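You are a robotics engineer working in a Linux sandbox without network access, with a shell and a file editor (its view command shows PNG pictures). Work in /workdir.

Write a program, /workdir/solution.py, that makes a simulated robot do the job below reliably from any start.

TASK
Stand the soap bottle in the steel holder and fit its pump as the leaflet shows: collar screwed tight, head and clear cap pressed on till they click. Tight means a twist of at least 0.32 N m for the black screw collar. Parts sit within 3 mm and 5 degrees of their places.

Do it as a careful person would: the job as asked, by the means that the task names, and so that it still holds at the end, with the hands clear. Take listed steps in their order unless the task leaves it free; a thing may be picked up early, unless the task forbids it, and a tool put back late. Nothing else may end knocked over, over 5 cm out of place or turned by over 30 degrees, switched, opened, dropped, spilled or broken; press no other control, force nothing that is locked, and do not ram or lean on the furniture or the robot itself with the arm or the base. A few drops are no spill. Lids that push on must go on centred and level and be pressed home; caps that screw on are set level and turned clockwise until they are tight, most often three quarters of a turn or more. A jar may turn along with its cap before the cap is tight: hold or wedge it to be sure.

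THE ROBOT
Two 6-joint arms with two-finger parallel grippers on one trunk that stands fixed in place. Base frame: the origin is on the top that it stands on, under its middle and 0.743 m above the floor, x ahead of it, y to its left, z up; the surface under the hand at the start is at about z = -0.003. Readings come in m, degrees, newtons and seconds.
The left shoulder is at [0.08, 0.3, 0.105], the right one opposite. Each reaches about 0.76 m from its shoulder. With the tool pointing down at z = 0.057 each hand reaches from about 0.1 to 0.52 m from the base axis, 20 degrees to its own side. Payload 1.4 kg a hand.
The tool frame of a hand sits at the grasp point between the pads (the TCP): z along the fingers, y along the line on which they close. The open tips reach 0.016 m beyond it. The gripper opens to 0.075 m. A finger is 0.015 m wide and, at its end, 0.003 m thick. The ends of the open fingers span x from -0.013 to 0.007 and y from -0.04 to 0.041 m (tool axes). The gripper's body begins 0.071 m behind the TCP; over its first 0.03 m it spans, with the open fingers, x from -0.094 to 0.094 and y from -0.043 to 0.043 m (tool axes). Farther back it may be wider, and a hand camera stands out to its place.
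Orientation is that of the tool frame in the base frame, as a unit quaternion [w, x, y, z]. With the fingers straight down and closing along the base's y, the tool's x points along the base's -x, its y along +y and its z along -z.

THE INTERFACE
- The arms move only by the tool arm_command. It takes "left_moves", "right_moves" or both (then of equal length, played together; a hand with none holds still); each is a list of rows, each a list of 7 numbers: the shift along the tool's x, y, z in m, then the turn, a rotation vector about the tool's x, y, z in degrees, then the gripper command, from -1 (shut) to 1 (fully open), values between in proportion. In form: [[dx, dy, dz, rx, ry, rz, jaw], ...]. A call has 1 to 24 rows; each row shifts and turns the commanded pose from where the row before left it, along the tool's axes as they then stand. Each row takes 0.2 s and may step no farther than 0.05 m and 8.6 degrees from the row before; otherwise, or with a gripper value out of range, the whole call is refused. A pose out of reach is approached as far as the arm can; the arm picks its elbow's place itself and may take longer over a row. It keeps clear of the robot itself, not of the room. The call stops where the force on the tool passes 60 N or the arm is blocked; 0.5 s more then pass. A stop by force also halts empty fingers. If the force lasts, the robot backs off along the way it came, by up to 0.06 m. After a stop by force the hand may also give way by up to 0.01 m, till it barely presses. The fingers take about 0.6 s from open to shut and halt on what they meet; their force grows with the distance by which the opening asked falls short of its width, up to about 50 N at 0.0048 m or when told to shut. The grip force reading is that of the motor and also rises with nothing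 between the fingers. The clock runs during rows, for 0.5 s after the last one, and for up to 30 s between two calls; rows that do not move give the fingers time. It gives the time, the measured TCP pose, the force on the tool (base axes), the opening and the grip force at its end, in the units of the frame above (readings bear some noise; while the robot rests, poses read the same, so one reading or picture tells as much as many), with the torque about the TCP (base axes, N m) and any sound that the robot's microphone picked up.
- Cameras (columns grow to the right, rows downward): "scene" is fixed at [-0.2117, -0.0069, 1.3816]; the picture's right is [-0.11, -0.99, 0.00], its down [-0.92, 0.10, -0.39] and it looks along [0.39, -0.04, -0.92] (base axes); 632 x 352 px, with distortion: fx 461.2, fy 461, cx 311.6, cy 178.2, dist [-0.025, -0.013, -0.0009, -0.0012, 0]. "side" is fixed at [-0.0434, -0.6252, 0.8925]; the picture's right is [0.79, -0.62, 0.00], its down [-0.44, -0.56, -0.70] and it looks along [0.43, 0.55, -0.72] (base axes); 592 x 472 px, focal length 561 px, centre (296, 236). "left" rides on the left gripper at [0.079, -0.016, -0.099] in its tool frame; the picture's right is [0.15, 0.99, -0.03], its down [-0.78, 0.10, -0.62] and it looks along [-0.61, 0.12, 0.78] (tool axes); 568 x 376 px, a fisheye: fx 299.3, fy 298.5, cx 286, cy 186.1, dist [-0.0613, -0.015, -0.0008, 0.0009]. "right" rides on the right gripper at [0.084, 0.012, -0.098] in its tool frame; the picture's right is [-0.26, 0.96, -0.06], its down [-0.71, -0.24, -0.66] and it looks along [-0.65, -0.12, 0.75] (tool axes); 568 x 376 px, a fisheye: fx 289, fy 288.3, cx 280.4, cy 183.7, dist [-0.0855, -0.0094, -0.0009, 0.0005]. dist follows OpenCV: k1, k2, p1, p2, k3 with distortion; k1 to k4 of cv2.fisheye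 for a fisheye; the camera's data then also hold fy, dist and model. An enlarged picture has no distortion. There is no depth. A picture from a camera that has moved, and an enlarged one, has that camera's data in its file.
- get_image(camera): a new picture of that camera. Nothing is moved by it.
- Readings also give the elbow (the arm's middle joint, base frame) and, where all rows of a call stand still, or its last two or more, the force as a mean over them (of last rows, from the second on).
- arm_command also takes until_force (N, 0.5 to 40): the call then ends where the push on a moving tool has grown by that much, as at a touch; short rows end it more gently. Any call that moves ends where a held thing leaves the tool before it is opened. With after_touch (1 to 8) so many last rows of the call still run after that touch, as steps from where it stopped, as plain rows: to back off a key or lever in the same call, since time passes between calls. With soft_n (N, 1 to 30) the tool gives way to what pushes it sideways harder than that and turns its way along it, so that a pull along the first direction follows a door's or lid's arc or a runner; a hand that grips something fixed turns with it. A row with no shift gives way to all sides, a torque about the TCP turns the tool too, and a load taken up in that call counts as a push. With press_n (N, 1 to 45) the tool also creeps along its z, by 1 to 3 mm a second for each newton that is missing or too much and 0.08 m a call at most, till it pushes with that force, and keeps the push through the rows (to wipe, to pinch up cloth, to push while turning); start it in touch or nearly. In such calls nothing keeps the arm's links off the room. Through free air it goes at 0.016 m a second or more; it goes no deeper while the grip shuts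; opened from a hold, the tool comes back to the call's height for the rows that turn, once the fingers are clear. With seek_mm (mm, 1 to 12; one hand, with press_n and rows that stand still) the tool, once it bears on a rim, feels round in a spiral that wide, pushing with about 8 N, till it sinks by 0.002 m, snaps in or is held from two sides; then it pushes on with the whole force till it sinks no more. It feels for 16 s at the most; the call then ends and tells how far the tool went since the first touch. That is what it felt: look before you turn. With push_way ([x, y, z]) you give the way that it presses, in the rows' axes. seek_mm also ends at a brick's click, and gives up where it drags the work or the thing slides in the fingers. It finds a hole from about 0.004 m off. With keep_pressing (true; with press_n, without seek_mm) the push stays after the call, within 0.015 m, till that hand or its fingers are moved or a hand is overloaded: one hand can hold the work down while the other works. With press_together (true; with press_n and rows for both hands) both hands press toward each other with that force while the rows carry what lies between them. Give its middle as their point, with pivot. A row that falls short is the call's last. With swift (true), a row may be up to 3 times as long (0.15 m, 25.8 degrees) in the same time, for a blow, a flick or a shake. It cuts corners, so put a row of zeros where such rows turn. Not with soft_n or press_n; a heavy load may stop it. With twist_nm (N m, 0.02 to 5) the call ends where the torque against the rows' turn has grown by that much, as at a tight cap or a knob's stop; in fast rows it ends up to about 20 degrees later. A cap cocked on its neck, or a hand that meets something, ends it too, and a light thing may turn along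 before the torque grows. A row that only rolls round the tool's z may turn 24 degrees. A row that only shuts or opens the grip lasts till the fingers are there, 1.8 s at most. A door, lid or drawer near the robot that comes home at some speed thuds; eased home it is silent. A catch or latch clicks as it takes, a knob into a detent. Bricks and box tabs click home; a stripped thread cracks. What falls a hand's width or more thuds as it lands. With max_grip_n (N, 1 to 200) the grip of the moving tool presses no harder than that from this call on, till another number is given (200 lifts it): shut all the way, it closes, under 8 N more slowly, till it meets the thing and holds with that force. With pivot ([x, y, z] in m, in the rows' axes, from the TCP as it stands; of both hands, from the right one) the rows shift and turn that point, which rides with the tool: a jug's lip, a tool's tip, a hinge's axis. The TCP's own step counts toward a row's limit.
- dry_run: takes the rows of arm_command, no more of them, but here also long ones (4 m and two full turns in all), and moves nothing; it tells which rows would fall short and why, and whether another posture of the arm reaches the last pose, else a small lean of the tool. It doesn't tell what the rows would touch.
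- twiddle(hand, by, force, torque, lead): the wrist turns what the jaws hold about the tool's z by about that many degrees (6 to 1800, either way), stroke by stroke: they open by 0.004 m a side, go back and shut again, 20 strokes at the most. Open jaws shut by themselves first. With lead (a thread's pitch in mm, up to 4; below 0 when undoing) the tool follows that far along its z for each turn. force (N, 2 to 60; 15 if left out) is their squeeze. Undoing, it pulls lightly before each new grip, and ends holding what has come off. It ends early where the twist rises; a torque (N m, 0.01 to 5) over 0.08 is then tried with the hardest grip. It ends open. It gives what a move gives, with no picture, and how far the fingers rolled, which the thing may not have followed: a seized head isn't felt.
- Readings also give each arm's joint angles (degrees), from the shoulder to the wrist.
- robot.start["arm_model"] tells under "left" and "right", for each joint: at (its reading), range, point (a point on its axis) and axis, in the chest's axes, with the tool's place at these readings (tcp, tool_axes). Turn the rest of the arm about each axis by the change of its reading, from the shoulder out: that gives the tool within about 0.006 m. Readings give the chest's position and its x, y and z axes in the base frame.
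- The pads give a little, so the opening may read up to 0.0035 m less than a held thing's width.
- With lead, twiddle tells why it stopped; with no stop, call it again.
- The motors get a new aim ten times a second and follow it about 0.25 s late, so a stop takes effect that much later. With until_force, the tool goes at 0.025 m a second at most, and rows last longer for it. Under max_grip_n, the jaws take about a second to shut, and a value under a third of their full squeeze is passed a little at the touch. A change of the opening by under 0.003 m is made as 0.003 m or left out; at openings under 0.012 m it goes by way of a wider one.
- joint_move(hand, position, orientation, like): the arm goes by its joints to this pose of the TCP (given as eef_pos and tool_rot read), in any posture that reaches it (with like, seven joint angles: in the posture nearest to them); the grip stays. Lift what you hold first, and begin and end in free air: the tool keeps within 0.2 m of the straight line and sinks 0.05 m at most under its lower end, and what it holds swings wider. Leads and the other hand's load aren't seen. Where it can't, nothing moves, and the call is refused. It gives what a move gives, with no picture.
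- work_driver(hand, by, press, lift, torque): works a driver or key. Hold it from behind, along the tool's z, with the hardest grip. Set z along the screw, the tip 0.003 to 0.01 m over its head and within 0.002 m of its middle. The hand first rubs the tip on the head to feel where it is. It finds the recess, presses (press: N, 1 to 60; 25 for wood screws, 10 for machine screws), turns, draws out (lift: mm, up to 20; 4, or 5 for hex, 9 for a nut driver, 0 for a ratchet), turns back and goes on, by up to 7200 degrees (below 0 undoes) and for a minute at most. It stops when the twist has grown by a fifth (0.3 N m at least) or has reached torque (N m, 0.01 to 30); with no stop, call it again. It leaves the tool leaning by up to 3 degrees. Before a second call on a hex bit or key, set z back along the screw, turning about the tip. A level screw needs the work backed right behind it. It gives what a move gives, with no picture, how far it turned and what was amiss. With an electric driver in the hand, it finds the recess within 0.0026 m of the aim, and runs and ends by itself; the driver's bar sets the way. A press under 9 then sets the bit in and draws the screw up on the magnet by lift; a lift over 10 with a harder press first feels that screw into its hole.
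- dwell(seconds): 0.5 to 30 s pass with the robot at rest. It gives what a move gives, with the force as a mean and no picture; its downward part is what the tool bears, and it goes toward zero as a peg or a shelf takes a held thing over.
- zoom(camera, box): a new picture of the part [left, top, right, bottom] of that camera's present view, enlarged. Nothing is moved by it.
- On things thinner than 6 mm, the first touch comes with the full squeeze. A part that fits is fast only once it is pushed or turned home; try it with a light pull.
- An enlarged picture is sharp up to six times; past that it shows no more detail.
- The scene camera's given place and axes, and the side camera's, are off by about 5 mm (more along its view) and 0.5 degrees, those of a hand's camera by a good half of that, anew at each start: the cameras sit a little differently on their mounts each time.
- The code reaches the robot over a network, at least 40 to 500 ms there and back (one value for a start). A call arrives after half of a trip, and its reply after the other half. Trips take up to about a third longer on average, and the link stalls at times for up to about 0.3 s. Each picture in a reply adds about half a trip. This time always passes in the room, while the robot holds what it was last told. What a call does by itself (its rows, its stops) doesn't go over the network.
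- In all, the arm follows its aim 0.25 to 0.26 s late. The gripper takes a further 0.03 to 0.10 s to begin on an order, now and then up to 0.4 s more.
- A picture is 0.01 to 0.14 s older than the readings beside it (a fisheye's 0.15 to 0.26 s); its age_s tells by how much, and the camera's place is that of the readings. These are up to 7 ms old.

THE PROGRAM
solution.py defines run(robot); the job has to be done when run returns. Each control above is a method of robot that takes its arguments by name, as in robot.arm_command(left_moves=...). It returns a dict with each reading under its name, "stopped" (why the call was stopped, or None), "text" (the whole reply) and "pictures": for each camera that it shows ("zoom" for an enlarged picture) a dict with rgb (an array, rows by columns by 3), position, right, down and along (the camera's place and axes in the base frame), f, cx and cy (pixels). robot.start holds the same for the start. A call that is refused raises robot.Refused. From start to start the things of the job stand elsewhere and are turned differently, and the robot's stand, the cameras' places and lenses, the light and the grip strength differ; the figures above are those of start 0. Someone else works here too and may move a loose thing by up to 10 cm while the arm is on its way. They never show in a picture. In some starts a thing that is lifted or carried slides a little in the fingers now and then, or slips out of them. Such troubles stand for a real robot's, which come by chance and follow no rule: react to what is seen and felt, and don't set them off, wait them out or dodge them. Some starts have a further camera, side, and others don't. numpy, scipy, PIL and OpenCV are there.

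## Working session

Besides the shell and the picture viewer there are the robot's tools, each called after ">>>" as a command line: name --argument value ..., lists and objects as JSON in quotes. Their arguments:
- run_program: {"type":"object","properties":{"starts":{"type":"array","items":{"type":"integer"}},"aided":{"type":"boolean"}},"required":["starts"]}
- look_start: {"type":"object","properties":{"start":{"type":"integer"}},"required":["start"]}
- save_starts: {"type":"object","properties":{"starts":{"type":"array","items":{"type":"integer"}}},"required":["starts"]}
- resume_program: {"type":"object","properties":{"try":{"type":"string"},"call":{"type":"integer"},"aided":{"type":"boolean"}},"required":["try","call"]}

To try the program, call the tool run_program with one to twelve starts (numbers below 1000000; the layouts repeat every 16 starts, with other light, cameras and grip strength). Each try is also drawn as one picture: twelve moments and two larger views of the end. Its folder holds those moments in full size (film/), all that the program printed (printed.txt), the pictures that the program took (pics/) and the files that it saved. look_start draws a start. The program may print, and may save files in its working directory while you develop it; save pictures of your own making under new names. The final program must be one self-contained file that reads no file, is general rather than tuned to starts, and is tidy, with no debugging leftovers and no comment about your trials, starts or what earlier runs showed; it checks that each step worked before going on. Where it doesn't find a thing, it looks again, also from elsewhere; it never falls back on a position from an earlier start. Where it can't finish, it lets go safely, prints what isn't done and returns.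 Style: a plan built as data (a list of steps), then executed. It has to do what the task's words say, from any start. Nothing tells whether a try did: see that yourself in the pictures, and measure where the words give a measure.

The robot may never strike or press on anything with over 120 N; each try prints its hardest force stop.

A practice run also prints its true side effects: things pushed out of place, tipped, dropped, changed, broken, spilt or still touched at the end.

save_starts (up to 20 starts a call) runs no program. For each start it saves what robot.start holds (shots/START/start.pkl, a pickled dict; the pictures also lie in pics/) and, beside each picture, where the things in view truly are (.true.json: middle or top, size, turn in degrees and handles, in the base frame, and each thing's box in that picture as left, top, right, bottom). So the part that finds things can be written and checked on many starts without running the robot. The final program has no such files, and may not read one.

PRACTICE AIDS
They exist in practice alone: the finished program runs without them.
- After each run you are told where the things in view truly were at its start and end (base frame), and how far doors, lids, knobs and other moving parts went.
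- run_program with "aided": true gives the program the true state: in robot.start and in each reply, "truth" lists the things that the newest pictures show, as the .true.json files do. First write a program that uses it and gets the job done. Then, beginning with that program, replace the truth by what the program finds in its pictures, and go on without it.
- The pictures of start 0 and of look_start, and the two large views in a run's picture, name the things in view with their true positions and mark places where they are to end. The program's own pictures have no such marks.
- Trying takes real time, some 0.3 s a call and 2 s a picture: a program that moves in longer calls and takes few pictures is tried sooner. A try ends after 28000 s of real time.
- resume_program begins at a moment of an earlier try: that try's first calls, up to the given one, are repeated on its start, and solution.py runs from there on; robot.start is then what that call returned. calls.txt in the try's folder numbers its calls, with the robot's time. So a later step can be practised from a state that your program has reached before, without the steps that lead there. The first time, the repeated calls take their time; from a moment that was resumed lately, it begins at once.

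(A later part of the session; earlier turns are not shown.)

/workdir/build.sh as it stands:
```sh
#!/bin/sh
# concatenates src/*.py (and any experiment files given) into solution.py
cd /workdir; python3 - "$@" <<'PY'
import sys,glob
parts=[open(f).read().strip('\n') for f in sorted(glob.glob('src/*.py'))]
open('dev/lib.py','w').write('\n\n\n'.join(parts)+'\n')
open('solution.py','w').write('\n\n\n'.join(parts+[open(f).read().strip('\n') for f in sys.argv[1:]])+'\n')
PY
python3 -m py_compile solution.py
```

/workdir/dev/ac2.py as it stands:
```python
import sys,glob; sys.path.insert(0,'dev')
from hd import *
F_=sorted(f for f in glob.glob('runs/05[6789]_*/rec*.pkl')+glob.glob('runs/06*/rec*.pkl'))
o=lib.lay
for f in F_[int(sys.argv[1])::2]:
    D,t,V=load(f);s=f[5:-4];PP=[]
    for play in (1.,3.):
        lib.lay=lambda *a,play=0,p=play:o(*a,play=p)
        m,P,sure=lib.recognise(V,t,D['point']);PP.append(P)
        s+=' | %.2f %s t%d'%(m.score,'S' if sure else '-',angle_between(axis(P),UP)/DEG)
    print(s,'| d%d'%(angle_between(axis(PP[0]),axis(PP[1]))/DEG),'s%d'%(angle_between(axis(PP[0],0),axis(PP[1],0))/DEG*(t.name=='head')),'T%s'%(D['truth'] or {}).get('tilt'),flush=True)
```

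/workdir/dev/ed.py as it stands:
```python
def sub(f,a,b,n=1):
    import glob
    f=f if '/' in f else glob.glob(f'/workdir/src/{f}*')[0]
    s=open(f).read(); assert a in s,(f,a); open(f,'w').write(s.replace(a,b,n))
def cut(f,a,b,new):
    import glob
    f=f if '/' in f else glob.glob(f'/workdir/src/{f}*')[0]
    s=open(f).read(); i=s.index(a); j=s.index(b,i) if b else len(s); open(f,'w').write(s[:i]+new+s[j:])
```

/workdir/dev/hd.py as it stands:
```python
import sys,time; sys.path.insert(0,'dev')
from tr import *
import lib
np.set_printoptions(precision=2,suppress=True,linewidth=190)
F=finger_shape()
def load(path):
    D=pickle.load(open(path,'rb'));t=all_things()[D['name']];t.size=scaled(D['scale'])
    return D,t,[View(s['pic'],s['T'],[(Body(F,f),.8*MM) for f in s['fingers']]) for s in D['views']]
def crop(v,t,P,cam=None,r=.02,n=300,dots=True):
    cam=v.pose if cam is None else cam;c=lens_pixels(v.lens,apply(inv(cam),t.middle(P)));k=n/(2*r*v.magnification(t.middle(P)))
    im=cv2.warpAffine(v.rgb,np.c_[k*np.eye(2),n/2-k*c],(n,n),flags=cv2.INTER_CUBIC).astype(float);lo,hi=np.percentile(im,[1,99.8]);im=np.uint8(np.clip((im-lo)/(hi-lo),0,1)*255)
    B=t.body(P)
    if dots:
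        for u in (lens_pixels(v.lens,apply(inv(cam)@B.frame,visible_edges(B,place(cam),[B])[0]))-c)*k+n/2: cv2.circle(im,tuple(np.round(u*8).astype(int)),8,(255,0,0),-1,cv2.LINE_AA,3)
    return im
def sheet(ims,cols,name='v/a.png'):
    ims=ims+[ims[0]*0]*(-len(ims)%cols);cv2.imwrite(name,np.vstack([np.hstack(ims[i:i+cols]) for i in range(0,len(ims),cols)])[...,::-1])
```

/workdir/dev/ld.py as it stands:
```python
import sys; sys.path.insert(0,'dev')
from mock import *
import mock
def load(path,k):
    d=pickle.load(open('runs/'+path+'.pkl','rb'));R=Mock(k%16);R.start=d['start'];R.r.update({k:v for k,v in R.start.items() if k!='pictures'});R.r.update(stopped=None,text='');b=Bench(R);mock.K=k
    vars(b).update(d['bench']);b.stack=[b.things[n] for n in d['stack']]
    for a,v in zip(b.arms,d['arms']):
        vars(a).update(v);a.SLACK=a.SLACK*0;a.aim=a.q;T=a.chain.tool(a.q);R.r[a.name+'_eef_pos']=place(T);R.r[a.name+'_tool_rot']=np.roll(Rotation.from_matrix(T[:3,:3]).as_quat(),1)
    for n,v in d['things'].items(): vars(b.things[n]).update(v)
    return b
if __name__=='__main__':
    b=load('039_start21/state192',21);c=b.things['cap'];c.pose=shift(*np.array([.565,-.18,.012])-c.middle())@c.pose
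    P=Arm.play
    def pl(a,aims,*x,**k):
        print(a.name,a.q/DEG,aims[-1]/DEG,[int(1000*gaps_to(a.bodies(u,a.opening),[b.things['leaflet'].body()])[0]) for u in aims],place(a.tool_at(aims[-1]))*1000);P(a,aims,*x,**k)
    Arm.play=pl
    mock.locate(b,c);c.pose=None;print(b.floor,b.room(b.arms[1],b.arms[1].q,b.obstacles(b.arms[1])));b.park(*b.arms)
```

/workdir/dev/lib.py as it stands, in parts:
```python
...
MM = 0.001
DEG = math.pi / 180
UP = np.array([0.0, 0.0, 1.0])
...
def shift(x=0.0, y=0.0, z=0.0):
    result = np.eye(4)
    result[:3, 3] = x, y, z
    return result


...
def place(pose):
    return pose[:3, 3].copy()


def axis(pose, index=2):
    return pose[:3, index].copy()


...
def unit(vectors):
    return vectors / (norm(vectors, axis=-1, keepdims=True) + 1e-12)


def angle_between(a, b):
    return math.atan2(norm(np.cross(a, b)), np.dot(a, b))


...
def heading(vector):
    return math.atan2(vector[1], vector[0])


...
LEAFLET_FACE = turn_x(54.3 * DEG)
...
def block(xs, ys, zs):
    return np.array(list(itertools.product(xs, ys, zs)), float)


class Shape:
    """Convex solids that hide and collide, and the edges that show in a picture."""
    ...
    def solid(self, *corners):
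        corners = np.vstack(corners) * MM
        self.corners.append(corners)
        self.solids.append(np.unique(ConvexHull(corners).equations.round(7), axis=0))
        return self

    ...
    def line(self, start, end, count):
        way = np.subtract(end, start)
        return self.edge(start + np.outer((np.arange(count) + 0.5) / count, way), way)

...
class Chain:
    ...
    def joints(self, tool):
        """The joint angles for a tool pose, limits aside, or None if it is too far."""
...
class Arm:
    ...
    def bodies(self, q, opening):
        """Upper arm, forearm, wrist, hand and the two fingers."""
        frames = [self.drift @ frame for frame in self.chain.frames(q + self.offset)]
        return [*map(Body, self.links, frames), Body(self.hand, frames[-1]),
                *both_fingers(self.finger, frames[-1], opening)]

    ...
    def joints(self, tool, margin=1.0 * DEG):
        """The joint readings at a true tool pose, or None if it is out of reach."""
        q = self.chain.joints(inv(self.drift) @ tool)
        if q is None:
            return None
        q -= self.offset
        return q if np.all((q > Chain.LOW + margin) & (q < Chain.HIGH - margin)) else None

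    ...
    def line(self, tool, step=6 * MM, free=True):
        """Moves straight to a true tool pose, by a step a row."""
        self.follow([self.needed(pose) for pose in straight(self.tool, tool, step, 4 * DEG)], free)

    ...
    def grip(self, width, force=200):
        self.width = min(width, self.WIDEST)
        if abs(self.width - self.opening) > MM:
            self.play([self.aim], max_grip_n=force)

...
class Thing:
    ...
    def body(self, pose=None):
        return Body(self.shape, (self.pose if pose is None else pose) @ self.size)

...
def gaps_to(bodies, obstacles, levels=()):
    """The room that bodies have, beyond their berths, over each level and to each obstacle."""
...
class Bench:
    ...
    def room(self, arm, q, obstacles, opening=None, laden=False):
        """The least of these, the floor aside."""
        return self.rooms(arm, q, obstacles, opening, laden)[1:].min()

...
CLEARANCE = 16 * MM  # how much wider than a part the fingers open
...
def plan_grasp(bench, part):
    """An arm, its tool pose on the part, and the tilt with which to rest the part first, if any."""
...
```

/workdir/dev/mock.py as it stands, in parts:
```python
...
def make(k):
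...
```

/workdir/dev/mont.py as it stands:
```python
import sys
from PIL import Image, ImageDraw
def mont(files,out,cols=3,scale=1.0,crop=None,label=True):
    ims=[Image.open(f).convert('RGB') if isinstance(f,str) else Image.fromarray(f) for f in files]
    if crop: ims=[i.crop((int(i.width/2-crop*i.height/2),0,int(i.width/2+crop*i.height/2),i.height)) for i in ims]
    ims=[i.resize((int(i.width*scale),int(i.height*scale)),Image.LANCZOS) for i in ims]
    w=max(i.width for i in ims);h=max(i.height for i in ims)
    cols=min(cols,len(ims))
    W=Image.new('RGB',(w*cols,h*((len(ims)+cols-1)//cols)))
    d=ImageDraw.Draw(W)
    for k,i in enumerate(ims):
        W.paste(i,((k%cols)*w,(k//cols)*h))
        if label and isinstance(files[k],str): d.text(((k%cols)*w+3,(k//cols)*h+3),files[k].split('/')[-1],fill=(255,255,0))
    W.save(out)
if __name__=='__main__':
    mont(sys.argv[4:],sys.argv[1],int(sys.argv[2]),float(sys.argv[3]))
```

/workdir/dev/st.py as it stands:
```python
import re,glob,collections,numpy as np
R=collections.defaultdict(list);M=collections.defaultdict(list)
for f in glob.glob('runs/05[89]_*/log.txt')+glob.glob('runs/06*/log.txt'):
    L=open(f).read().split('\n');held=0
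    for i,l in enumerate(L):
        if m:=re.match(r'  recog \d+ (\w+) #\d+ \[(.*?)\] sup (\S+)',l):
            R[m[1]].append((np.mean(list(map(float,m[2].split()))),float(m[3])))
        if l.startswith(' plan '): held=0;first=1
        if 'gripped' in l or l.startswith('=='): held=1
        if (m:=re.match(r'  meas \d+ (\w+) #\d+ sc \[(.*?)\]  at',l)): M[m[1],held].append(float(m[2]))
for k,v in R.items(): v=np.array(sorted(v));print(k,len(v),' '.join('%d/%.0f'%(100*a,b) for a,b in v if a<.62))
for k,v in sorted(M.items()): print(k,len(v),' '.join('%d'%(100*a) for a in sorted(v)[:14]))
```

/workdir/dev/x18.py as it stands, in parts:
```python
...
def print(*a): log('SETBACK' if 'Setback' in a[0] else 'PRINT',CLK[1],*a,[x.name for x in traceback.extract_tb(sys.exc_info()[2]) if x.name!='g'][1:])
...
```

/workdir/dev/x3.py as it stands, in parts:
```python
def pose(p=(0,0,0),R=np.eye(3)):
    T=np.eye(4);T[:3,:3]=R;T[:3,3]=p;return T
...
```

```bash
cd /workdir && sed -n 104,146p runs/065_start124/log.txt | cut -c1-170; cat dev/m.py
```

```text
  meas 564 head #57 sc [0.68 0.59] [0.54 0.62] side 0.4 z 29.1 tilt 1.7 spin -1.7 P106.22 hold [13.  -0.8 31.1]
== press_on head [920.0, 569] cpu 180 rss 359
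== set_on cap [920.0, 569] cpu 180 rss 359
  recog 576 cap #58 [0.47 0.46] sup 2.9 True [ 397. -167.    7.] t90 h72
 plan cap left direct q [-45.  56. -38.  47. -39.  55.] lean 45
  meas 583 cap #59 sc [0.58]  at [ 397.9 -166.6    9.9] t90 hold [39.3 -1.6 40. ]
  meas 585 cap #60 sc [0.65]  at [ 398.4 -166.4   10.3] t90 hold [15.5  1.3 20.2]
  meas 587 cap #61 sc [0.67]  at [ 398.7 -166.     9.3] t90 hold [16.   4.3 12. ]
SETBACK 590 Setback in the step 'set the clear cap on the collar': something is in the way of the left hand. ['set_on', 'fetch', 'pick', 'settle']
 stood down 601
  recog 605 holder #62 [0.59 0.56] sup 10.1 True [326.  46.  75.] t0 h-11
== set_on cap [988.1, 605] cpu 202 rss 359
  recog 611 cap #63 [0.45 0.5 ] sup 3.1 True [ 398. -168.    6.] t90 h72
 plan cap left direct q [-46.  58. -44.  53. -36.  56.] lean 42
  meas 617 cap #64 sc [0.59]  at [ 399.5 -167.6   12.3] t90 hold [29.2  3.8 37.7]
  meas 619 cap #65 sc [0.64]  at [ 398.5 -165.9   10.5] t90 hold [15.8 -0.6 18.8]
  meas 621 cap #66 sc [0.66]  at [ 398.8 -165.9    9.9] t90 hold [15.5 -0.8 15.8]
SETBACK 624 Setback in the step 'set the clear cap on the collar': something is in the way of the left hand. ['set_on', 'fetch', 'pick', 'settle']
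 stood down 636
  recog 640 holder #67 [0.59 0.56] sup 10.3 True [326.  46.  75.] t0 h-15
== set_on cap [1071.3, 640] cpu 223 rss 359
  recog 646 cap #68 [0.4 0.5] sup 2.7 True [ 399. -168.    5.] t90 h73
  recog 651 cap #69 [0.4  0.49 0.38] sup 2.7 True [ 399. -168.    5.] t90 h72
  recog 655 cap #70 [0.48 0.39 0.42] sup 2.8 True [ 399. -168.    5.] t89 h72
 plan cap right LAYOVER 90 q [ 22.  21.  13.  46.  13. -49.] lean 15
  meas 661 cap #71 sc [0.44]  at [ 398.3 -167.5    5.7] t90 hold [14.1  0.4 56. ]
  meas 663 cap #72 sc [0.44]  at [ 398.4 -166.6    5.9] t90 hold [ 7.   0.8 29. ]
  meas 665 cap #73 sc [0.43]  at [ 398.3 -165.8    5.2] t90 hold [ 1.8 -3.  17.8]
SETBACK 668 Setback in the step 'set the clear cap on the collar': something is in the way of the right hand. ['set_on', 'fetch', 'pick', 'settle']
 stood down 677
  recog 682 holder #74 [0.59 0.55] sup 10.1 True [326.  45.  75.] t0 h-6
== set_on cap [1173.8, 682] cpu 255 rss 359
  recog 686 cap #75 [0.47 0.46] sup 3.0 True [ 400. -169.    6.] t90 h73
 plan cap right LAYOVER 90 q [ 27.  31.  -0.  59.   2. -45.] lean 0
  meas 692 cap #76 sc [0.42]  at [ 399.1 -168.9    6.4] t90 hold [ 1.5  0.6 56.5]
  meas 694 cap #77 sc [0.44]  at [ 399.1 -167.6    6.1] t90 hold [ 0.5  0.1 30.4]
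  meas 696 cap #78 sc [0.46]  at [ 399.1 -166.8    5.5] t90 hold [-1.  -3.3 17.6]
  gripped 36.1
  meas 705 cap #79 sc [0.37]  at [ 424.7 -156.1   40.3] t85 hold [3.7 0.2 7.5]
  recog 723 cap #80 [0.58 0.48] sup 4.3 True [ 243. -196.   17.] t90 h-60
 plan cap right direct q [-3. 10. 40. 57. 27. 54.] lean 29
  meas 729 cap #81 sc [0.44]  at [ 240.3 -195.    17.6] t90 hold [-19.9  -4.2  48.9]
  meas 731 cap #82 sc [0.49]  at [ 240.5 -194.9   17.4] t90 hold [-9.8 -1.6 27.7]
import sys,glob; sys.path.insert(0,'dev')
from mont import mont
r,s=sys.argv[1].split('_');d=glob.glob(f'runs/{int(r):03d}_start{s}')[0]
mont([glob.glob(f'{d}/m{int(k):03d}_*')[0] for k in sys.argv[4:]],'v/a.png',int(sys.argv[2]),float(sys.argv[3]))
```

```bash
cd /workdir && python3 dev/m.py 65_124 4 0.8 60 61 66 72 73 77 78 79
```

```text
(no output)
```

View /workdir/v/a.png

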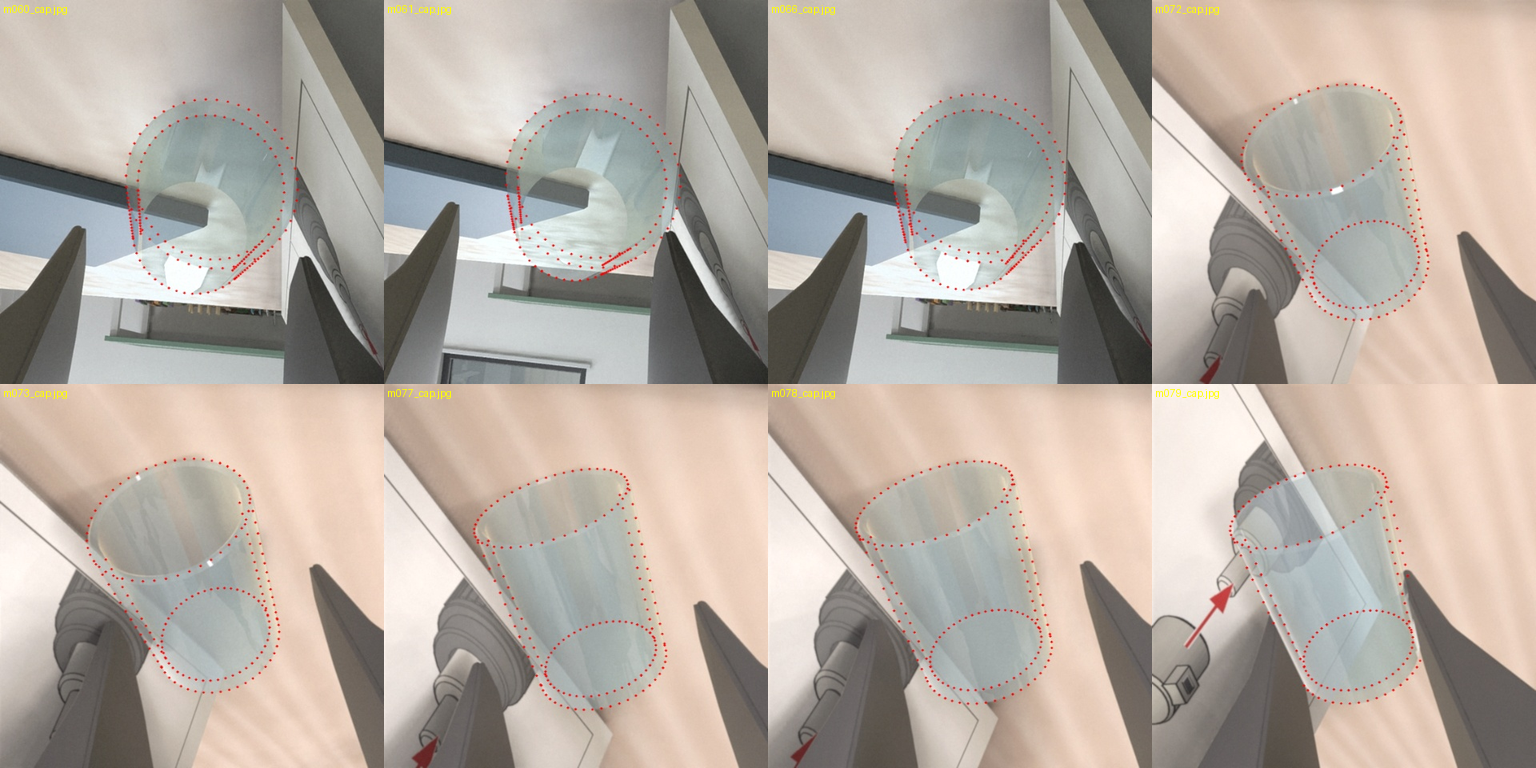

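```bash
cd /workdir && grep -n -A16 "def leaflet_shape" src/40_shape.py; cat > dev/lg.py <<'EOF'
import sys,glob; sys.path.insert(0,'dev')
from ld import *
np.set_printoptions(precision=1)
for d in sorted(glob.glob('runs/05[89]_*')+glob.glob('runs/065_*')):
    S=sorted(glob.glob(d+'/state*.pkl'),key=lambda f:int(f.split('state')[1][:-4]))
    if not S: continue
    k=int(d.split('start')[1]);b=load(S[0][5:-4],k);L=b.things['leaflet']
    if L.pose is None: print(d,'none');continue
    T=make(k%16);o=place(b.things['board'].pose)-place(T.things['board'].pose)
    e=inv(shift(*o)@T.things['leaflet'].pose)@L.pose
    print(d[5:],k%16,'err',place(e)*1000,'%.1f'%(heading(axis(e,0))/DEG),'o',o*1000,'cap gap %.0f'%(1000*gaps_to([b.things['cap'].body()],[L.body()])[0]))
EOF
python3 dev/lg.py
```

```text
186:def leaflet_shape():
187-    """The leaflet on its wedge, at its largest; the edges are those near its left front corner."""
188-    side = np.array([[0, 0, 0], [0, 210, 292]])
189-    shape = Shape().solid(side, side + [460, 0, 0], [[0, 210, 0], [460, 210, 0]])
190-    shape.line(side[0], [170, 0, 0], 40).line(side[0], 130 * unit(side[1]), 40)
191-    return shape.loop(apply(LEAFLET_FACE, oblong(50.25, 63.25, 0.4) + [59.75, 69.5, 0]), 12)
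192-
193-
194-def finger_shape():
195-    """One finger in the tool's frame, its pad at y = 0."""
196-    tip, waist = block((-5, 7), (0, 2.8), (16,)), block((-28, 7), (0.8, 7.6), (-12,))
197-    shape = Shape(berth=1).solid(tip, waist).solid(waist, block((-75, 7), (3, 25), (-55, -70)))
198-    return shape.solid(block((-110, -70), (3, 22), (-52, -70)))
199-
200-
201-def finger_edges():
202-    """The edges of an open finger that its hand's camera sees against the background."""
058_start100 4 err [-2.7 -1.9  1.9] 1.1 o [ 2.9 -1.3 -0.7] cap gap 40
058_start101 5 err [-0.1  4.8  0.7] -0.1 o [14.4  2.3 -5.8] cap gap 40
058_start102 6 err [-1.4  1.3  1.1] 0.2 o [-2.3 -0.2 -4. ] cap gap 40
058_start103 7 err [0.3 4.7 1.3] -1.5 o [ 3.5  1.  -6.8] cap gap 40
058_start94 14 err [ 8.2 15.9  1.9] -5.3 o [-13.3 -11.9  -3.6] cap gap 40
058_start95 15 err [3.  1.1 5.4] 2.3 o [-0.9 -7.3  1.8] cap gap 40
058_start96 0 err [0.8 7.1 0.2] -1.0 o [ 3.6 -0.6 -1.9] cap gap 8
058_start97 1 err [0.4 3.5 2.4] -0.4 o [ 8.2 -0.7 -1.1] cap gap 40
058_start98 2 err [4.3 5.4 0.2] -1.3 o [-4.9 -3.2  0.3] cap gap 40
058_start99 3 err [-0.9  2.8  0.3] -0.0 o [-7.9 -1.  -6.6] cap gap 40
059_start104 8 err [ 5.8 12.8  0.2] -2.5 o [-1.9 -5.3 -2.2] cap gap 40
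059_start105 9 err [1.9 2.7 3.6] -0.2 o [-0.3 -0.3 -1.2] cap gap 40
059_start106 10 err [ 3.6 10.5  1.8] -1.3 o [-7.9 -3.7 -3. ] cap gap 40
059_start107 11 err [7.3 5.1 0.7] -1.0 o [-6.3 -5.7  1. ] cap gap 40
059_start108 12 err [-2.4  5.1  0.9] -0.2 o [ 0.8 -2.9 -2.9] cap gap 10
059_start109 13 err [-0.4  9.4  0.9] 0.0 o [ 2.9 -7.2 -1.8] cap gap 40
059_start110 14 err [6.5 3.5 3.4] -1.7 o [-15.1 -10.9  -3.1] cap gap 40
059_start111 15 err [ 3.4 -1.2  1.8] 1.8 o [ 3.3 -5.8 -1.3] cap gap 40
059_start112 0 err [-0.4  8.6  0.2] -1.1 o [4.1 0.  1.3] cap gap 29
059_start113 1 err [ 0.5  4.7 -0.3] -0.5 o [11.2  0.  -1. ] cap gap 40
065_start120 8 err [4.5 6.3 1.4] -1.1 o [-5.  -2.8  0.5] cap gap 40
065_start124 12 err [-2.3  5.9  0.9] -0.5 o [ 1.2 -5.5 -2.9] cap gap 8
065_start125 13 err [-0.3  0.7  1.7] 0.4 o [ 5.1 -2.2 -0.2] cap gap 40
065_start127 15 err [ 4.  -4.1  1.2] 2.0 o [ 0.8 -5.5 -2.7] cap gap 40
065_start128 0 err [-0.7 12.1  0.2] -0.8 o [4.4 0.4 0. ] cap gap 11
065_start129 1 err [ 0.7  5.  -0.3] -0.4 o [10.4  1.3 -1.9] cap gap 40
065_start131 3 err [0.3 1.5 2.2] 0.2 o [-7.9  0.5 -5.9] cap gap 40
065_start137 9 err [1.5 9.4 3.9] -4.2 o [ 0.3 -0.1 -1.5] cap gap 40
065_start152 8 err [2.8 6.6 1.3] -1.4 o [-2.4 -4.6 -0.7] cap gap 40
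```

```bash
cd /workdir && grep -H "plan cap\|SETBACK" runs/058_start96/log.txt runs/059_start108/log.txt runs/065_start128/log.txt | cut -c1-160; grep -l "gripped \(4[6-9]\|5[0-3]\)" runs/0[456]*/log.txt | tr '\n' ' '; cat > dev/lg2.py <<'EOF'
import sys,glob; sys.path.insert(0,'dev')
from ld import *
for d in '058_start96 059_start108 065_start124 065_start128'.split():
  for g in (0,5,8,12):
    S=sorted(glob.glob('runs/'+d+'/state*.pkl'),key=lambda f:int(f.split('state')[1][:-4]))
    k=int(d.split('start')[1]);b=load(S[-2][5:-4],k);L=b.things['leaflet'];L.pose=L.pose@shift(y=-g*MM);c=b.things['cap'];t0=time.time()
    try: a,T,tilt=lib.plan_grasp(b,c);print(d,g,a.name,tilt,'grip',c.grip.width,'leeway',b.leeway,'lean %d'%(angle_between(axis(T),-UP)/DEG),'room %.1f'%(1000*b.room(a,a.joints(T),[L.body()],c.width+CLEARANCE)),'%.1f'%(1000*gaps_to(a.bodies(a.joints(T),c.width+CLEARANCE),[L.body()])[0]),'%ds'%(time.time()-t0),flush=True)
    except Setback as e: print(d,g,e)
EOF
python3 dev/lg2.py;  wc -l /tmp/b0 /tmp/b1
```

```text
runs/058_start96/log.txt: plan cap right direct q [ 36.  41.  -7.  64. -32. -75.] lean 29
runs/059_start108/log.txt: plan cap left direct q [-45.  54. -34.  45. -38.  54.] lean 45
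runs/065_start128/log.txt: plan cap right direct q [ 36.  44. -12.  67. -31. -72.] lean 29
runs/051_start45/log.txt 058_start96 0 right None grip 37.5 leeway 0 lean 29 room 8.0 8.0 0s
058_start96 5 right None grip 37.5 leeway 0 lean 29 room 4.0 4.0 0s
058_start96 8 right None grip 37.5 leeway 0 lean 29 room 1.5 1.5 0s
058_start96 12 right 1.5707963267948966 grip 50 leeway 0 lean 24 room 4.7 4.7 1s
059_start108 0 left None grip 37.5 leeway 0 lean 45 room 3.9 3.9 0s
059_start108 5 right 1.5707963267948966 grip 37.5 leeway 0 lean 15 room 0.4 0.4 1s
059_start108 8 right 1.5707963267948966 grip 50 leeway 0 lean 20 room 7.2 7.2 2s
059_start108 12 right 1.5707963267948966 grip 50 leeway 0 lean 20 room 4.0 4.0 2s
065_start124 0 right 1.5707963267948966 grip 37.5 leeway 0 lean 18 room 0.0 0.0 1s
065_start124 5 right 1.5707963267948966 grip 50 leeway 0 lean 20 room 4.9 4.9 2s
065_start124 8 right 1.5707963267948966 grip 50 leeway 0 lean 24 room 5.2 5.7 2s
065_start124 12 right 1.5707963267948966 grip 50 leeway 0 lean 24 room 2.4 2.4 3s
065_start128 0 right None grip 37.5 leeway 0 lean 29 room 8.4 8.4 0s
065_start128 5 right None grip 37.5 leeway 0 lean 29 room 4.4 4.4 1s
065_start128 8 right None grip 37.5 leeway 0 lean 29 room 1.9 1.9 0s
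065_start128 12 right 1.5707963267948966 grip 50 leeway 0 lean 20 room 3.3 3.3 2s
  151 /tmp/b0
  156 /tmp/b1
  307 total
```

```bash
cd /workdir && python3 - <<'EOF'
import sys; sys.path.insert(0,'dev')
from ed import *
sub('40','''    """The leaflet on its wedge, at its largest; the edges are those near its left front corner."""
    side = np.array([[0, 0, 0], [0, 210, 292]])
    shape = Shape().solid(side, side + [460, 0, 0], [[0, 210, 0], [460, 210, 0]])
    shape.line(side[0], [170, 0, 0], 40).line(side[0], 130 * unit(side[1]), 40)
''','''    """The leaflet on its wedge, amply sized; the edges are those near its left front corner."""
    shape = Shape().solid(block((0, 460), (-7, 210), (0,)), block((0, 460), (203,), (292,)))
    shape.line(np.zeros(3), [170, 0, 0], 40).line(np.zeros(3), 130 * axis(LEAFLET_FACE, 1), 40)
''')
EOF
grep -A12 "plan cap" runs/051_start45/log.txt | cut -c1-150 | head -30; cat dev/x27.py; sleep 520; wc -l /tmp/b0 /tmp/b1
```

```text
 plan cap right LAYOVER 90 q [15. 23. 11. 37. -5. 18.] lean 20
  meas 644 cap #65 sc [0.45]  at [ 454.  -202.5   10.1] t90 hold [16.4 -1.5 50.7]
  meas 646 cap #66 sc [0.48]  at [ 454.7 -204.     9.8] t90 hold [ 6.9 -0.8 27.2]
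  meas 648 cap #67 sc [0.61]  at [ 454.3 -204.4   10.1] t90 hold [ 0.3 -0.1  7.8]
  gripped 50.8
  meas 651 cap #68 sc [0.49]  at [ 451.1 -205.4   43.5] t91 hold [ 0.5 -0.2  6.6]
  recog 672 cap #69 [0.55 0.44] sup 79 True [ 313. -207.   21.] t89 h110
 plan cap right direct q [ 44.  15.  29.  58. -21. -62.] lean 24
  meas 678 cap #70 sc [0.59]  at [ 311.9 -209.1   21.4] t89 hold [-16.3   2.7  48.9]
  meas 680 cap #71 sc [0.64]  at [ 312.2 -209.4   21.1] t89 hold [-7.3  0.9 27.4]
  meas 682 cap #72 sc [0.69]  at [ 312.  -209.4   20.4] t89 hold [-0.1  0.7  9. ]
  gripped 37.3
  meas 686 cap #73 sc [0.57]  at [ 311.1 -208.2   72.8] t90 hold [-0.2  0.1  7.1]
 watch ('right', array([ 54., -25.,  35.,  14.,   4.,   0.])) ('left', array([-30., -16.,  10.,  68., -35.,   2.]))
  meas 693 cap #74 sc [0.34 0.6 ] [0.21 0.54] side 1.8 z 83.4 tilt 0.6 spin -0.0 P106.23 hold [-0.2 -0.4  7.2]
  meas 696 cap #75 sc [0.44 0.56] [0.2  0.59] side 1.7 z 77.0 tilt 0.4 spin -0.0 P106.18 hold [-0.4 -0.   7.5]
  meas 702 cap #76 sc [0.36 0.57] [0.12 0.55] side 0.6 z 63.7 tilt 0.8 spin -0.0 P106.13 hold [-0.4 -0.3  7.6]
  meas 711 cap #77 sc [0.43 0.64] [0.43 0.54] side 0.2 z 30.2 tilt 0.3 spin -0.0 P106.09 hold [-0.5 -0.3  7.5]
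  push 713 3  F [0.3 0.6 4.3]
  meas 715 cap #78 sc [0.42 0.64] [0.55 0.57] side 0.4 z 19.9 tilt 0.4 spin -0.0 P106.16 hold [-2.1 -0.2  6.5]
FROM={'105':('059_start105/state109',6,7),'112':('059_start112/state652',13,15),'106':('059_start106/state'+__import__('re').search(r'== set_on pump \[[\d.]+, (\d+)',open('/workdir/runs/059_start106/log.txt').read())[1],7,8)}
def run(robot):
    import os
    k=os.getcwd().split('start')[-1];path,first,last=FROM[k]
    b=restore(robot,path);b.inst=1
    if k=='106':
        for n in('rack','pump'): b.things[n].pose=shift(-.045,.055)@b.things[n].pose
    for step in PLAN[first:last]:
        if not carry_out(b,step): break
  245 /tmp/b0
  247 /tmp/b1
  492 total
```

```bash
cd /workdir && ./build.sh; while pgrep -f ac2.py >/dev/null; do sleep 10; done; cat /tmp/b0 /tmp/b1 | python3 -c "
import sys,re,collections,numpy as np
R=collections.defaultdict(list)
for l in sorted(sys.stdin):
    m=re.match(r'(\S+)/rec\d+_(\w+) \| (\S+) (.) t(\d+) \| (\S+) (.) t(\d+) \| d(\d+) s(\d+)',l)
    if not m: print('??',l);continue
    a,b=float(m[3]),float(m[6]);R[m[2]].append((a,b,m[4]=='S',m[7]=='S'))
    if max(a,b)>.4 and (int(m[9])>12 or int(m[10])>12): print(l.strip())
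for k,v in R.items():
    v=np.array(v);print(k,len(v),'sure',v[:,2:].sum(0));print(' '.join('%d>%d%s'%(100*a,100*b,'S'*int(d)) for a,b,c,d in sorted(v.tolist(),key=lambda r:r[1]) if .33<b<(.5 if k=='cap' else .66)))
"
```

```text
057_start84/rec1179_cap | 0.51 - t89 | 0.41 S t89 | d100 s0 T90
057_start84/rec728_head | 0.49 - t177 | 0.51 - t1 | d179 s123 T90
057_start85/rec102_cap | 0.45 - t89 | 0.47 - t90 | d179 s0 T90
058_start101/rec95_cap | 0.40 - t89 | 0.45 - t91 | d178 s0 TNone
059_start104/rec109_head | 0.77 S t70 | 0.83 S t70 | d0 s39 TNone
059_start104/rec593_head | 0.83 S t91 | 0.80 S t91 | d0 s67 TNone
059_start109/rec107_head | 0.41 - t89 | 0.78 S t0 | d90 s71 TNone
059_start109/rec511_head | 0.41 - t89 | 0.77 S t0 | d90 s86 TNone
064_start184/rec105_head | 0.81 - t70 | 0.80 S t70 | d0 s36 T71
065_start120/rec612_head | 0.65 - t70 | 0.86 - t70 | d0 s56 TNone
065_start120/rec621_head | 0.61 S t70 | 0.85 - t70 | d0 s56 TNone
065_start120/rec646_head | 0.78 - t70 | 0.82 - t70 | d0 s29 TNone
065_start120/rec705_head | 0.64 - t70 | 0.82 - t70 | d0 s57 TNone
065_start120/rec723_head | 0.83 - t70 | 0.85 - t70 | d0 s23 TNone
065_start152/rec638_head | 0.78 - t70 | 0.80 - t70 | d0 s60 TNone
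065_start152/rec656_head | 0.55 - t71 | 0.81 - t70 | d0 s14 TNone
head 216 sure [120. 127.]
37>34 34>34 37>34 35>34 33>34 34>35 34>35 36>36 34>37 37>37S 40>40 42>41 43>43 43>43S 49>51 52>52
cap 287 sure [223. 224.]
34>34S 33>34S 35>35S 36>37S 37>39 41>39 39>39S 36>39S 51>41S 41>41S 38>41S 40>41S 35>41 42>42S 42>42S 45>44S 40>44S 38>44S 36>44S 37>44S 40>44S 40>44S 41>45S 40>45 40>45S 36>45S 31>45S 45>45S 34>46S 44>46S 43>46S 45>47 37>47S 43>47S 44>47S 48>48S 48>48S 32>49S 46>49S 49>49S 46>49S 48>49S 44>49S
collar 104 sure [ 99. 100.]
34>34 33>36 38>38S 57>60S 63>63S 64>64S 56>64S 64>64S 65>65S 65>65S
```

```bash
cd /workdir && cat /tmp/b0 /tmp/b1 | grep _cap | sort -V | awk '$7<0.475' | cut -c5-80
```

```text
start84/rec1121_cap | 0.30 - t89 | 0.30 - t89 | d0 s0 T90
start84/rec1133_cap | 0.41 S t90 | 0.45 S t90 | d0 s0 T90
start84/rec1154_cap | 0.45 S t104 | 0.44 S t104 | d0 s0 T90
start84/rec1179_cap | 0.51 - t89 | 0.41 S t89 | d100 s0 T90
start84/rec1264_cap | 0.34 S t179 | 0.33 S t179 | d0 s0 T90
start85/rec102_cap | 0.45 - t89 | 0.47 - t90 | d179 s0 T90
start85/rec827_cap | 0.39 S t89 | 0.39 S t89 | d0 s0 T90
start85/rec880_cap | 0.39 S t89 | 0.31 S t88 | d2 s0 T90
start85/rec902_cap | 0.36 S t90 | 0.37 S t92 | d1 s0 T90
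start85/rec922_cap | 0.42 S t91 | 0.42 S t91 | d0 s0 T90
start85/rec932_cap | 0.35 S t91 | 0.35 S t91 | d0 s0 T90
start85/rec959_cap | 0.41 S t88 | 0.41 S t89 | d1 s0 T90
start85/rec971_cap | 0.34 S t91 | 0.34 S t91 | d0 s0 T90
start85/rec987_cap | 0.33 S t92 | 0.34 S t92 | d0 s0 T90
start85/rec998_cap | 0.24 S t90 | 0.25 S t89 | d0 s0 T90
start85/rec1010_cap | 0.32 - t88 | 0.32 - t88 | d0 s0 T90
start85/rec1024_cap | 0.29 - t89 | 0.28 S t88 | d1 s0 T90
start85/rec1036_cap | 0.37 - t90 | 0.39 - t91 | d0 s0 T90
start85/rec1043_cap | 0.41 - t91 | 0.39 - t91 | d1 s0 T90
start85/rec1053_cap | 0.31 S t90 | 0.31 S t90 | d0 s0 T90
start85/rec1065_cap | 0.23 - t100 | 0.22 - t100 | d0 s0 T90
start91/rec1007_cap | 0.28 - t93 | 0.27 S t93 | d0 s0 T90
start95/rec506_cap | 0.22 S t88 | 0.23 S t88 | d0 s0 TNone
start95/rec545_cap | 0.19 S t88 | 0.20 - t88 | d0 s0 TNone
start95/rec570_cap | 0.17 - t80 | 0.17 - t78 | d13 s0 TNone
start95/rec577_cap | 0.21 S t98 | 0.22 S t100 | d1 s0 TNone
start95/rec585_cap | 0.10 - t102 | 0.09 - t101 | d2 s0 TNone
start95/rec597_cap | 0.29 - t89 | 0.29 - t90 | d1 s0 TNone
start95/rec607_cap | 0.27 - t82 | 0.29 S t82 | d157 s0 TNone
start101/rec95_cap | 0.40 - t89 | 0.45 - t91 | d178 s0 TNone
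start102/rec744_cap | 0.38 S t90 | 0.41 S t89 | d0 s0 TNone
start102/rec767_cap | 0.24 S t82 | 0.25 - t88 | d168 s0 TNone
start102/rec777_cap | 0.25 S t90 | 0.24 S t92 | d2 s0 TNone
start102/rec787_cap | 0.22 S t92 | 0.22 S t92 | d0 s0 TNone
start102/rec809_cap | 0.28 - t91 | 0.27 - t93 | d2 s0 TNone
start102/rec819_cap | 0.24 S t94 | 0.22 S t92 | d3 s0 TNone
start102/rec825_cap | 0.26 S t83 | 0.25 S t84 | d0 s0 TNone
start102/rec833_cap | 0.40 S t89 | 0.44 S t88 | d1 s0 TNone
start102/rec837_cap | 0.31 S t88 | 0.45 S t88 | d0 s0 TNone
start102/rec847_cap | 0.22 S t90 | 0.24 S t91 | d2 s0 TNone
start102/rec858_cap | 0.20 S t104 | 0.21 S t104 | d0 s0 TNone
start102/rec873_cap | 0.27 S t90 | 0.27 S t90 | d0 s0 TNone
start102/rec883_cap | 0.21 S t75 | 0.22 S t73 | d1 s0 TNone
start102/rec895_cap | 0.40 S t93 | 0.41 S t93 | d0 s0 TNone
start102/rec900_cap | 0.24 S t90 | 0.24 S t89 | d1 s0 TNone
start102/rec912_cap | 0.17 - t99 | 0.18 - t100 | d154 s0 TNone
start102/rec922_cap | 0.15 - t90 | 0.15 - t90 | d0 s0 TNone
start102/rec958_cap | 0.24 - t85 | 0.26 S t89 | d15 s0 TNone
start102/rec968_cap | 0.22 S t93 | 0.22 S t93 | d0 s0 TNone
start102/rec979_cap | 0.27 S t95 | 0.23 S t104 | d89 s0 TNone
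start102/rec1001_cap | 0.26 - t90 | 0.29 - t93 | d7 s0 TNone
start102/rec1007_cap | 0.27 - t89 | 0.28 - t89 | d179 s0 TNone
start102/rec1017_cap | 0.22 S t91 | 0.22 S t91 | d0 s0 TNone
start102/rec1026_cap | 0.40 S t89 | 0.45 S t88 | d0 s0 TNone
start102/rec1030_cap | 0.34 S t90 | 0.46 S t88 | d1 s0 TNone
start102/rec1036_cap | 0.37 S t89 | 0.47 S t88 | d1 s0 TNone
start102/rec1046_cap | 0.26 S t89 | 0.26 S t89 | d0 s0 TNone
start102/rec1064_cap | 0.00 - t90 | 0.00 - t90 | d0 s0 TNone
start102/rec1072_cap | 0.15 - t89 | 0.13 - t90 | d0 s0 TNone
start102/rec1108_cap | 0.31 S t92 | 0.27 S t90 | d1 s0 TNone
start102/rec1112_cap | 0.24 S t93 | 0.23 S t93 | d0 s0 TNone
start102/rec1120_cap | 0.26 S t91 | 0.25 S t91 | d0 s0 TNone
start102/rec1130_cap | 0.27 S t90 | 0.26 S t90 | d0 s0 TNone
start102/rec1150_cap | 0.28 - t90 | 0.30 - t90 | d0 s0 TNone
start102/rec1156_cap | 0.30 S t94 | 0.31 S t93 | d0 s0 TNone
start102/rec1160_cap | 0.22 S t91 | 0.23 S t91 | d0 s0 TNone
start102/rec1170_cap | 0.24 S t91 | 0.24 S t92 | d1 s0 TNone
start102/rec1179_cap | 0.40 S t89 | 0.44 S t88 | d0 s0 TNone
start102/rec1191_cap | 0.23 S t91 | 0.22 S t92 | d1 s0 TNone
start102/rec1201_cap | 0.26 S t90 | 0.25 S t90 | d0 s0 TNone
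start102/rec1217_cap | 0.15 - t91 | 0.14 - t93 | d1 s0 TNone
start102/rec1232_cap | 0.17 S t81 | 0.17 S t82 | d1 s0 TNone
start102/rec1240_cap | 0.21 - t89 | 0.20 - t90 | d179 s0 TNone
start102/rec1243_cap | 0.12 - t101 | 0.12 - t100 | d1 s0 TNone
start102/rec1253_cap | 0.16 S t93 | 0.16 S t95 | d1 s0 TNone
start102/rec1291_cap | 0.29 S t92 | 0.30 S t91 | d0 s0 TNone
start102/rec1295_cap | 0.26 S t92 | 0.29 S t92 | d0 s0 TNone
start102/rec1305_cap | 0.27 S t92 | 0.25 S t90 | d2 s0 TNone
start102/rec1311_cap | 0.27 S t91 | 0.25 S t91 | d0 s0 TNone
start102/rec1332_cap | 0.28 - t93 | 0.28 - t91 | d1 s0 TNone
start102/rec1338_cap | 0.31 S t93 | 0.32 S t93 | d0 s0 TNone
start102/rec1342_cap | 0.22 S t91 | 0.24 - t90 | d89 s0 TNone
start102/rec1352_cap | 0.24 S t94 | 0.22 S t91 | d3 s0 TNone
start102/rec1361_cap | 0.38 S t89 | 0.44 S t88 | d1 s0 TNone
start102/rec1371_cap | 0.23 S t91 | 0.22 S t89 | d2 s0 TNone
start102/rec1381_cap | 0.27 S t90 | 0.26 S t90 | d0 s0 TNone
start102/rec1387_cap | 0.21 S t90 | 0.22 S t90 | d0 s0 TNone
start102/rec1405_cap | 0.21 - t90 | 0.20 - t90 | d0 s0 TNone
start102/rec1415_cap | 0.15 S t86 | 0.17 S t86 | d0 s0 TNone
start102/rec1425_cap | 0.19 S t95 | 0.19 S t95 | d0 s0 TNone
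start102/rec1463_cap | 0.25 S t87 | 0.31 S t92 | d15 s0 TNone
start102/rec1473_cap | 0.26 S t91 | 0.23 S t92 | d1 s0 TNone
start102/rec1483_cap | 0.26 S t89 | 0.26 S t89 | d0 s0 TNone
start102/rec1503_cap | 0.27 - t90 | 0.30 - t91 | d1 s0 TNone
start102/rec1513_cap | 0.22 S t91 | 0.22 S t91 | d0 s0 TNone
start102/rec1522_cap | 0.36 S t90 | 0.44 S t88 | d1 s0 TNone
start102/rec1530_cap | 0.23 S t92 | 0.25 S t91 | d1 s0 TNone
start102/rec1540_cap | 0.26 S t90 | 0.26 S t90 | d0 s0 TNone
start102/rec1556_cap | 0.00 - t80 | 0.00 - t80 | d0 s0 TNone
start102/rec1567_cap | 0.06 - t90 | 0.06 - t90 | d0 s0 TNone
start102/rec1580_cap | 0.15 - t98 | 0.15 - t80 | d178 s0 TNone
start102/rec1616_cap | 0.25 S t91 | 0.25 - t93 | d2 s0 TNone
start102/rec1626_cap | 0.22 S t91 | 0.23 S t90 | d1 s0 TNone
start102/rec1636_cap | 0.26 S t90 | 0.25 S t90 | d0 s0 TNone
start102/rec1658_cap | 0.27 - t83 | 0.27 - t83 | d0 s0 TNone
start102/rec1668_cap | 0.24 S t91 | 0.22 S t89 | d1 s0 TNone
start102/rec1678_cap | 0.21 S t94 | 0.21 S t94 | d0 s0 TNone
start102/rec1688_cap | 0.37 S t90 | 0.44 S t88 | d1 s0 TNone
start102/rec1698_cap | 0.23 S t93 | 0.23 S t91 | d2 s0 TNone
start102/rec1708_cap | 0.26 S t90 | 0.26 S t90 | d0 s0 TNone
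start102/rec1722_cap | 0.15 - t89 | 0.15 - t89 | d0 s0 TNone
start102/rec1737_cap | 0.06 - t90 | 0.06 - t80 | d14 s0 TNone
start102/rec1747_cap | 0.19 S t96 | 0.18 S t96 | d0 s0 TNone
start102/rec1790_cap | 0.24 - t95 | 0.24 - t94 | d1 s0 TNone
start102/rec1800_cap | 0.25 S t91 | 0.26 S t91 | d0 s0 TNone
start102/rec1810_cap | 0.26 S t90 | 0.21 S t90 | d0 s0 TNone
start102/rec1816_cap | 0.21 S t90 | 0.21 S t90 | d0 s0 TNone
start102/rec1836_cap | 0.28 - t91 | 0.29 - t91 | d0 s0 TNone
start102/rec1846_cap | 0.21 S t91 | 0.21 S t92 | d0 s0 TNone
start102/rec1855_cap | 0.36 S t90 | 0.45 S t88 | d1 s0 TNone
start102/rec1865_cap | 0.23 S t91 | 0.23 S t91 | d0 s0 TNone
start102/rec1875_cap | 0.26 S t90 | 0.27 S t90 | d0 s0 TNone
start102/rec1894_cap | 0.22 - t80 | 0.23 - t80 | d0 s0 TNone
start102/rec1910_cap | 0.06 - t104 | 0.06 - t104 | d0 s0 TNone
start102/rec1921_cap | 0.19 S t90 | 0.19 S t90 | d0 s0 TNone
start102/rec1926_cap | 0.11 - t78 | 0.12 - t78 | d1 s0 TNone
start102/rec1937_cap | 0.18 S t93 | 0.16 S t89 | d5 s0 TNone
start102/rec1976_cap | 0.28 S t90 | 0.29 S t90 | d0 s0 TNone
start102/rec1984_cap | 0.23 S t92 | 0.23 S t91 | d1 s0 TNone
start102/rec1990_cap | 0.26 S t91 | 0.26 S t91 | d0 s0 TNone
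start102/rec2011_cap | 0.27 - t89 | 0.29 - t89 | d0 s0 TNone
start102/rec2021_cap | 0.22 S t92 | 0.23 S t92 | d0 s0 TNone
start102/rec2030_cap | 0.36 S t89 | 0.39 S t88 | d1 s0 TNone
start102/rec2040_cap | 0.24 S t91 | 0.23 S t93 | d2 s0 TNone
start102/rec2050_cap | 0.26 S t90 | 0.26 S t90 | d0 s0 TNone
start102/rec2064_cap | 0.19 S t91 | 0.22 S t99 | d9 s0 TNone
start102/rec2076_cap | 0.24 - t80 | 0.22 - t79 | d1 s0 TNone
start102/rec2087_cap | 0.06 - t88 | 0.06 - t88 | d1 s0 TNone
start102/rec2098_cap | 0.12 - t100 | 0.12 - t100 | d1 s0 TNone
start102/rec2104_cap | 0.00 - t80 | 0.00 - t80 | d0 s0 TNone
start106/rec580_cap | 0.22 S t87 | 0.23 S t87 | d0 s0 TNone
start107/rec76_cap | 0.28 - t89 | 0.28 - t89 | d0 s0 TNone
start153/rec100_cap | 0.40 S t91 | 0.44 S t89 | d1 s0 T90
start153/rec104_cap | 0.43 S t90 | 0.47 S t90 | d0 s0 T90
start153/rec129_cap | 0.35 S t91 | 0.41 - t93 | d3 s0 T90
start153/rec136_cap | 0.42 S t91 | 0.42 S t90 | d0 s0 T90
start153/rec140_cap | 0.44 S t90 | 0.47 S t90 | d0 s0 T90
start124/rec92_cap | 0.43 S t90 | 0.46 S t89 | d0 s0 TNone
start124/rec651_cap | 0.44 S t90 | 0.46 S t90 | d0 s0 TNone
start124/rec655_cap | 0.45 S t89 | 0.45 S t89 | d0 s0 TNone
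```

```bash
cd /workdir && python3 dev/st.py | grep -v "^cap\|^head" | cut -c1-520; grep -h "recog.*cap\|not there" runs/064_start153/log.txt; grep -h "recog.*cap" runs/057_start85/log.txt | tail -18
```

```text
collar 72 21/-2 27/-1 31/0 52/5 56/6 60/7
bottle 36 20/-2 58/7 58/7 60/7 60/7 60/7 60/7 60/7 61/8 61/8 61/8 61/8
pump 31 23/-2
holder 57 51/7 55/9 55/9 55/9 56/10 56/10 56/10 56/10 57/10 57/10 57/10 57/10 57/10 57/10 58/10 58/10 61/11 61/12
('bottle', 0) 139 30 34 52 53 54 54 54 55 55 55 55 56 56 56
('bottle', 1) 35 37 38 51 52 52 52 53 54 54 54 55 55 56 56
('cap', 0) 108 42 43 44 44 44 44 44 46 49 50 51 52 55 55
('cap', 1) 33 37 44 44 46 46 46 47 49 49 50 50 50 51 52
('collar', 0) 88 19 53 53 56 62 64 64 66 66 67 67 67 67 68
('collar', 1) 29 68 68 70 70 71 71 71 71 72 72 72 72 72 73
('head', 0) 119 18 37 54 57 65 66 69 70 70 71 71 71 72 72
('head', 1) 37 36 40 71 73 74 75 75 76 76 76 77 77 77 77
('pump', 0) 90 56 69 70 71 72 73 74 74 74 75 75 75 75 75
('pump', 1) 30 66 66 66 67 68 68 69 70 70 70 71 71 71 71
  recog 93 cap #1 [0.37 0.45] sup 2.0 True [ 306. -382.   18.] t91 h-83
  recog 100 cap #2 [0.34 0.45 0.37] sup 1.8 True [ 308. -383.   17.] t91 h-83
  recog 104 cap #3 [0.39 0.37 0.49] sup 2.4 True [ 309. -384.   18.] t90 h-82
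 not there cap 104
  recog 129 cap #4 [0.31 0.38] sup 0.6 True [ 307. -382.   20.] t91 h-83
  recog 136 cap #5 [0.38 0.46 0.37] sup 2.1 True [ 308. -383.   18.] t91 h-83
  recog 140 cap #6 [0.44 0.34 0.5 ] sup 2.8 True [ 308. -385.   18.] t90 h-83
  recog 102 cap #1 [0.53 0.36] sup 59 True [ 335. -214.   19.] t90 h164
  recog 754 cap #72 [0.54 0.56] sup 98 True [ 334. -213.   19.] t89 h165
  recog 827 cap #78 [0.55 0.31] sup 50 True [  77. -373.   21.] t90 h129
  recog 880 cap #80 [0.29 0.32] sup 7 True [ 106. -342.   30.] t90 h134
  recog 902 cap #81 [0.36 0.34] sup 25 True [ 101. -212.   13.] t91 h91
  recog 922 cap #82 [0.52 0.29] sup 41 True [ 89. 209.  20.] t91 h0
  recog 932 cap #83 [0.29 0.24 0.26] sup -11 False [ 90. 224.   5.] t91 h90
  recog 959 cap #84 [0.31 0.38] sup 15 False [393. 240.  16.] t99 h-149
  recog 971 cap #85 [0.24 0.34] sup 2 True [ 238. -208.   -1.] t91 h170
  recog 987 cap #86 [0.16 0.25] sup -28 False [ 569. -177.    1.] t81 h28
  recog 998 cap #87 [0.21 0.25] sup -18 False [580. -84.  50.] t81 h102
  recog 1010 cap #88 [0.36 0.22] sup 2 False [ 417. -215.   16.] t88 h100
  recog 1024 cap #89 [0.25 0.15] sup -12 True [439. 111. -98.] t83 h-179
  recog 1036 cap #90 [0.38 0.34] sup 28 False [ 494. -158.   15.] t90 h9
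  recog 1043 cap #91 [0.29 0.4  0.39] sup 39 False [ 499. -149.   18.] t88 h-172
  recog 1053 cap #92 [0.34 0.25] sup 4 False [277. 135.   4.] t91 h179
  recog 1065 cap #93 [0.25 0.16] sup -28 False [577. 356.  35.] t100 h-15
  recog 1077 cap #94 [0.6  0.62] sup 120 True [619. 365.   5.] t88 h163
```

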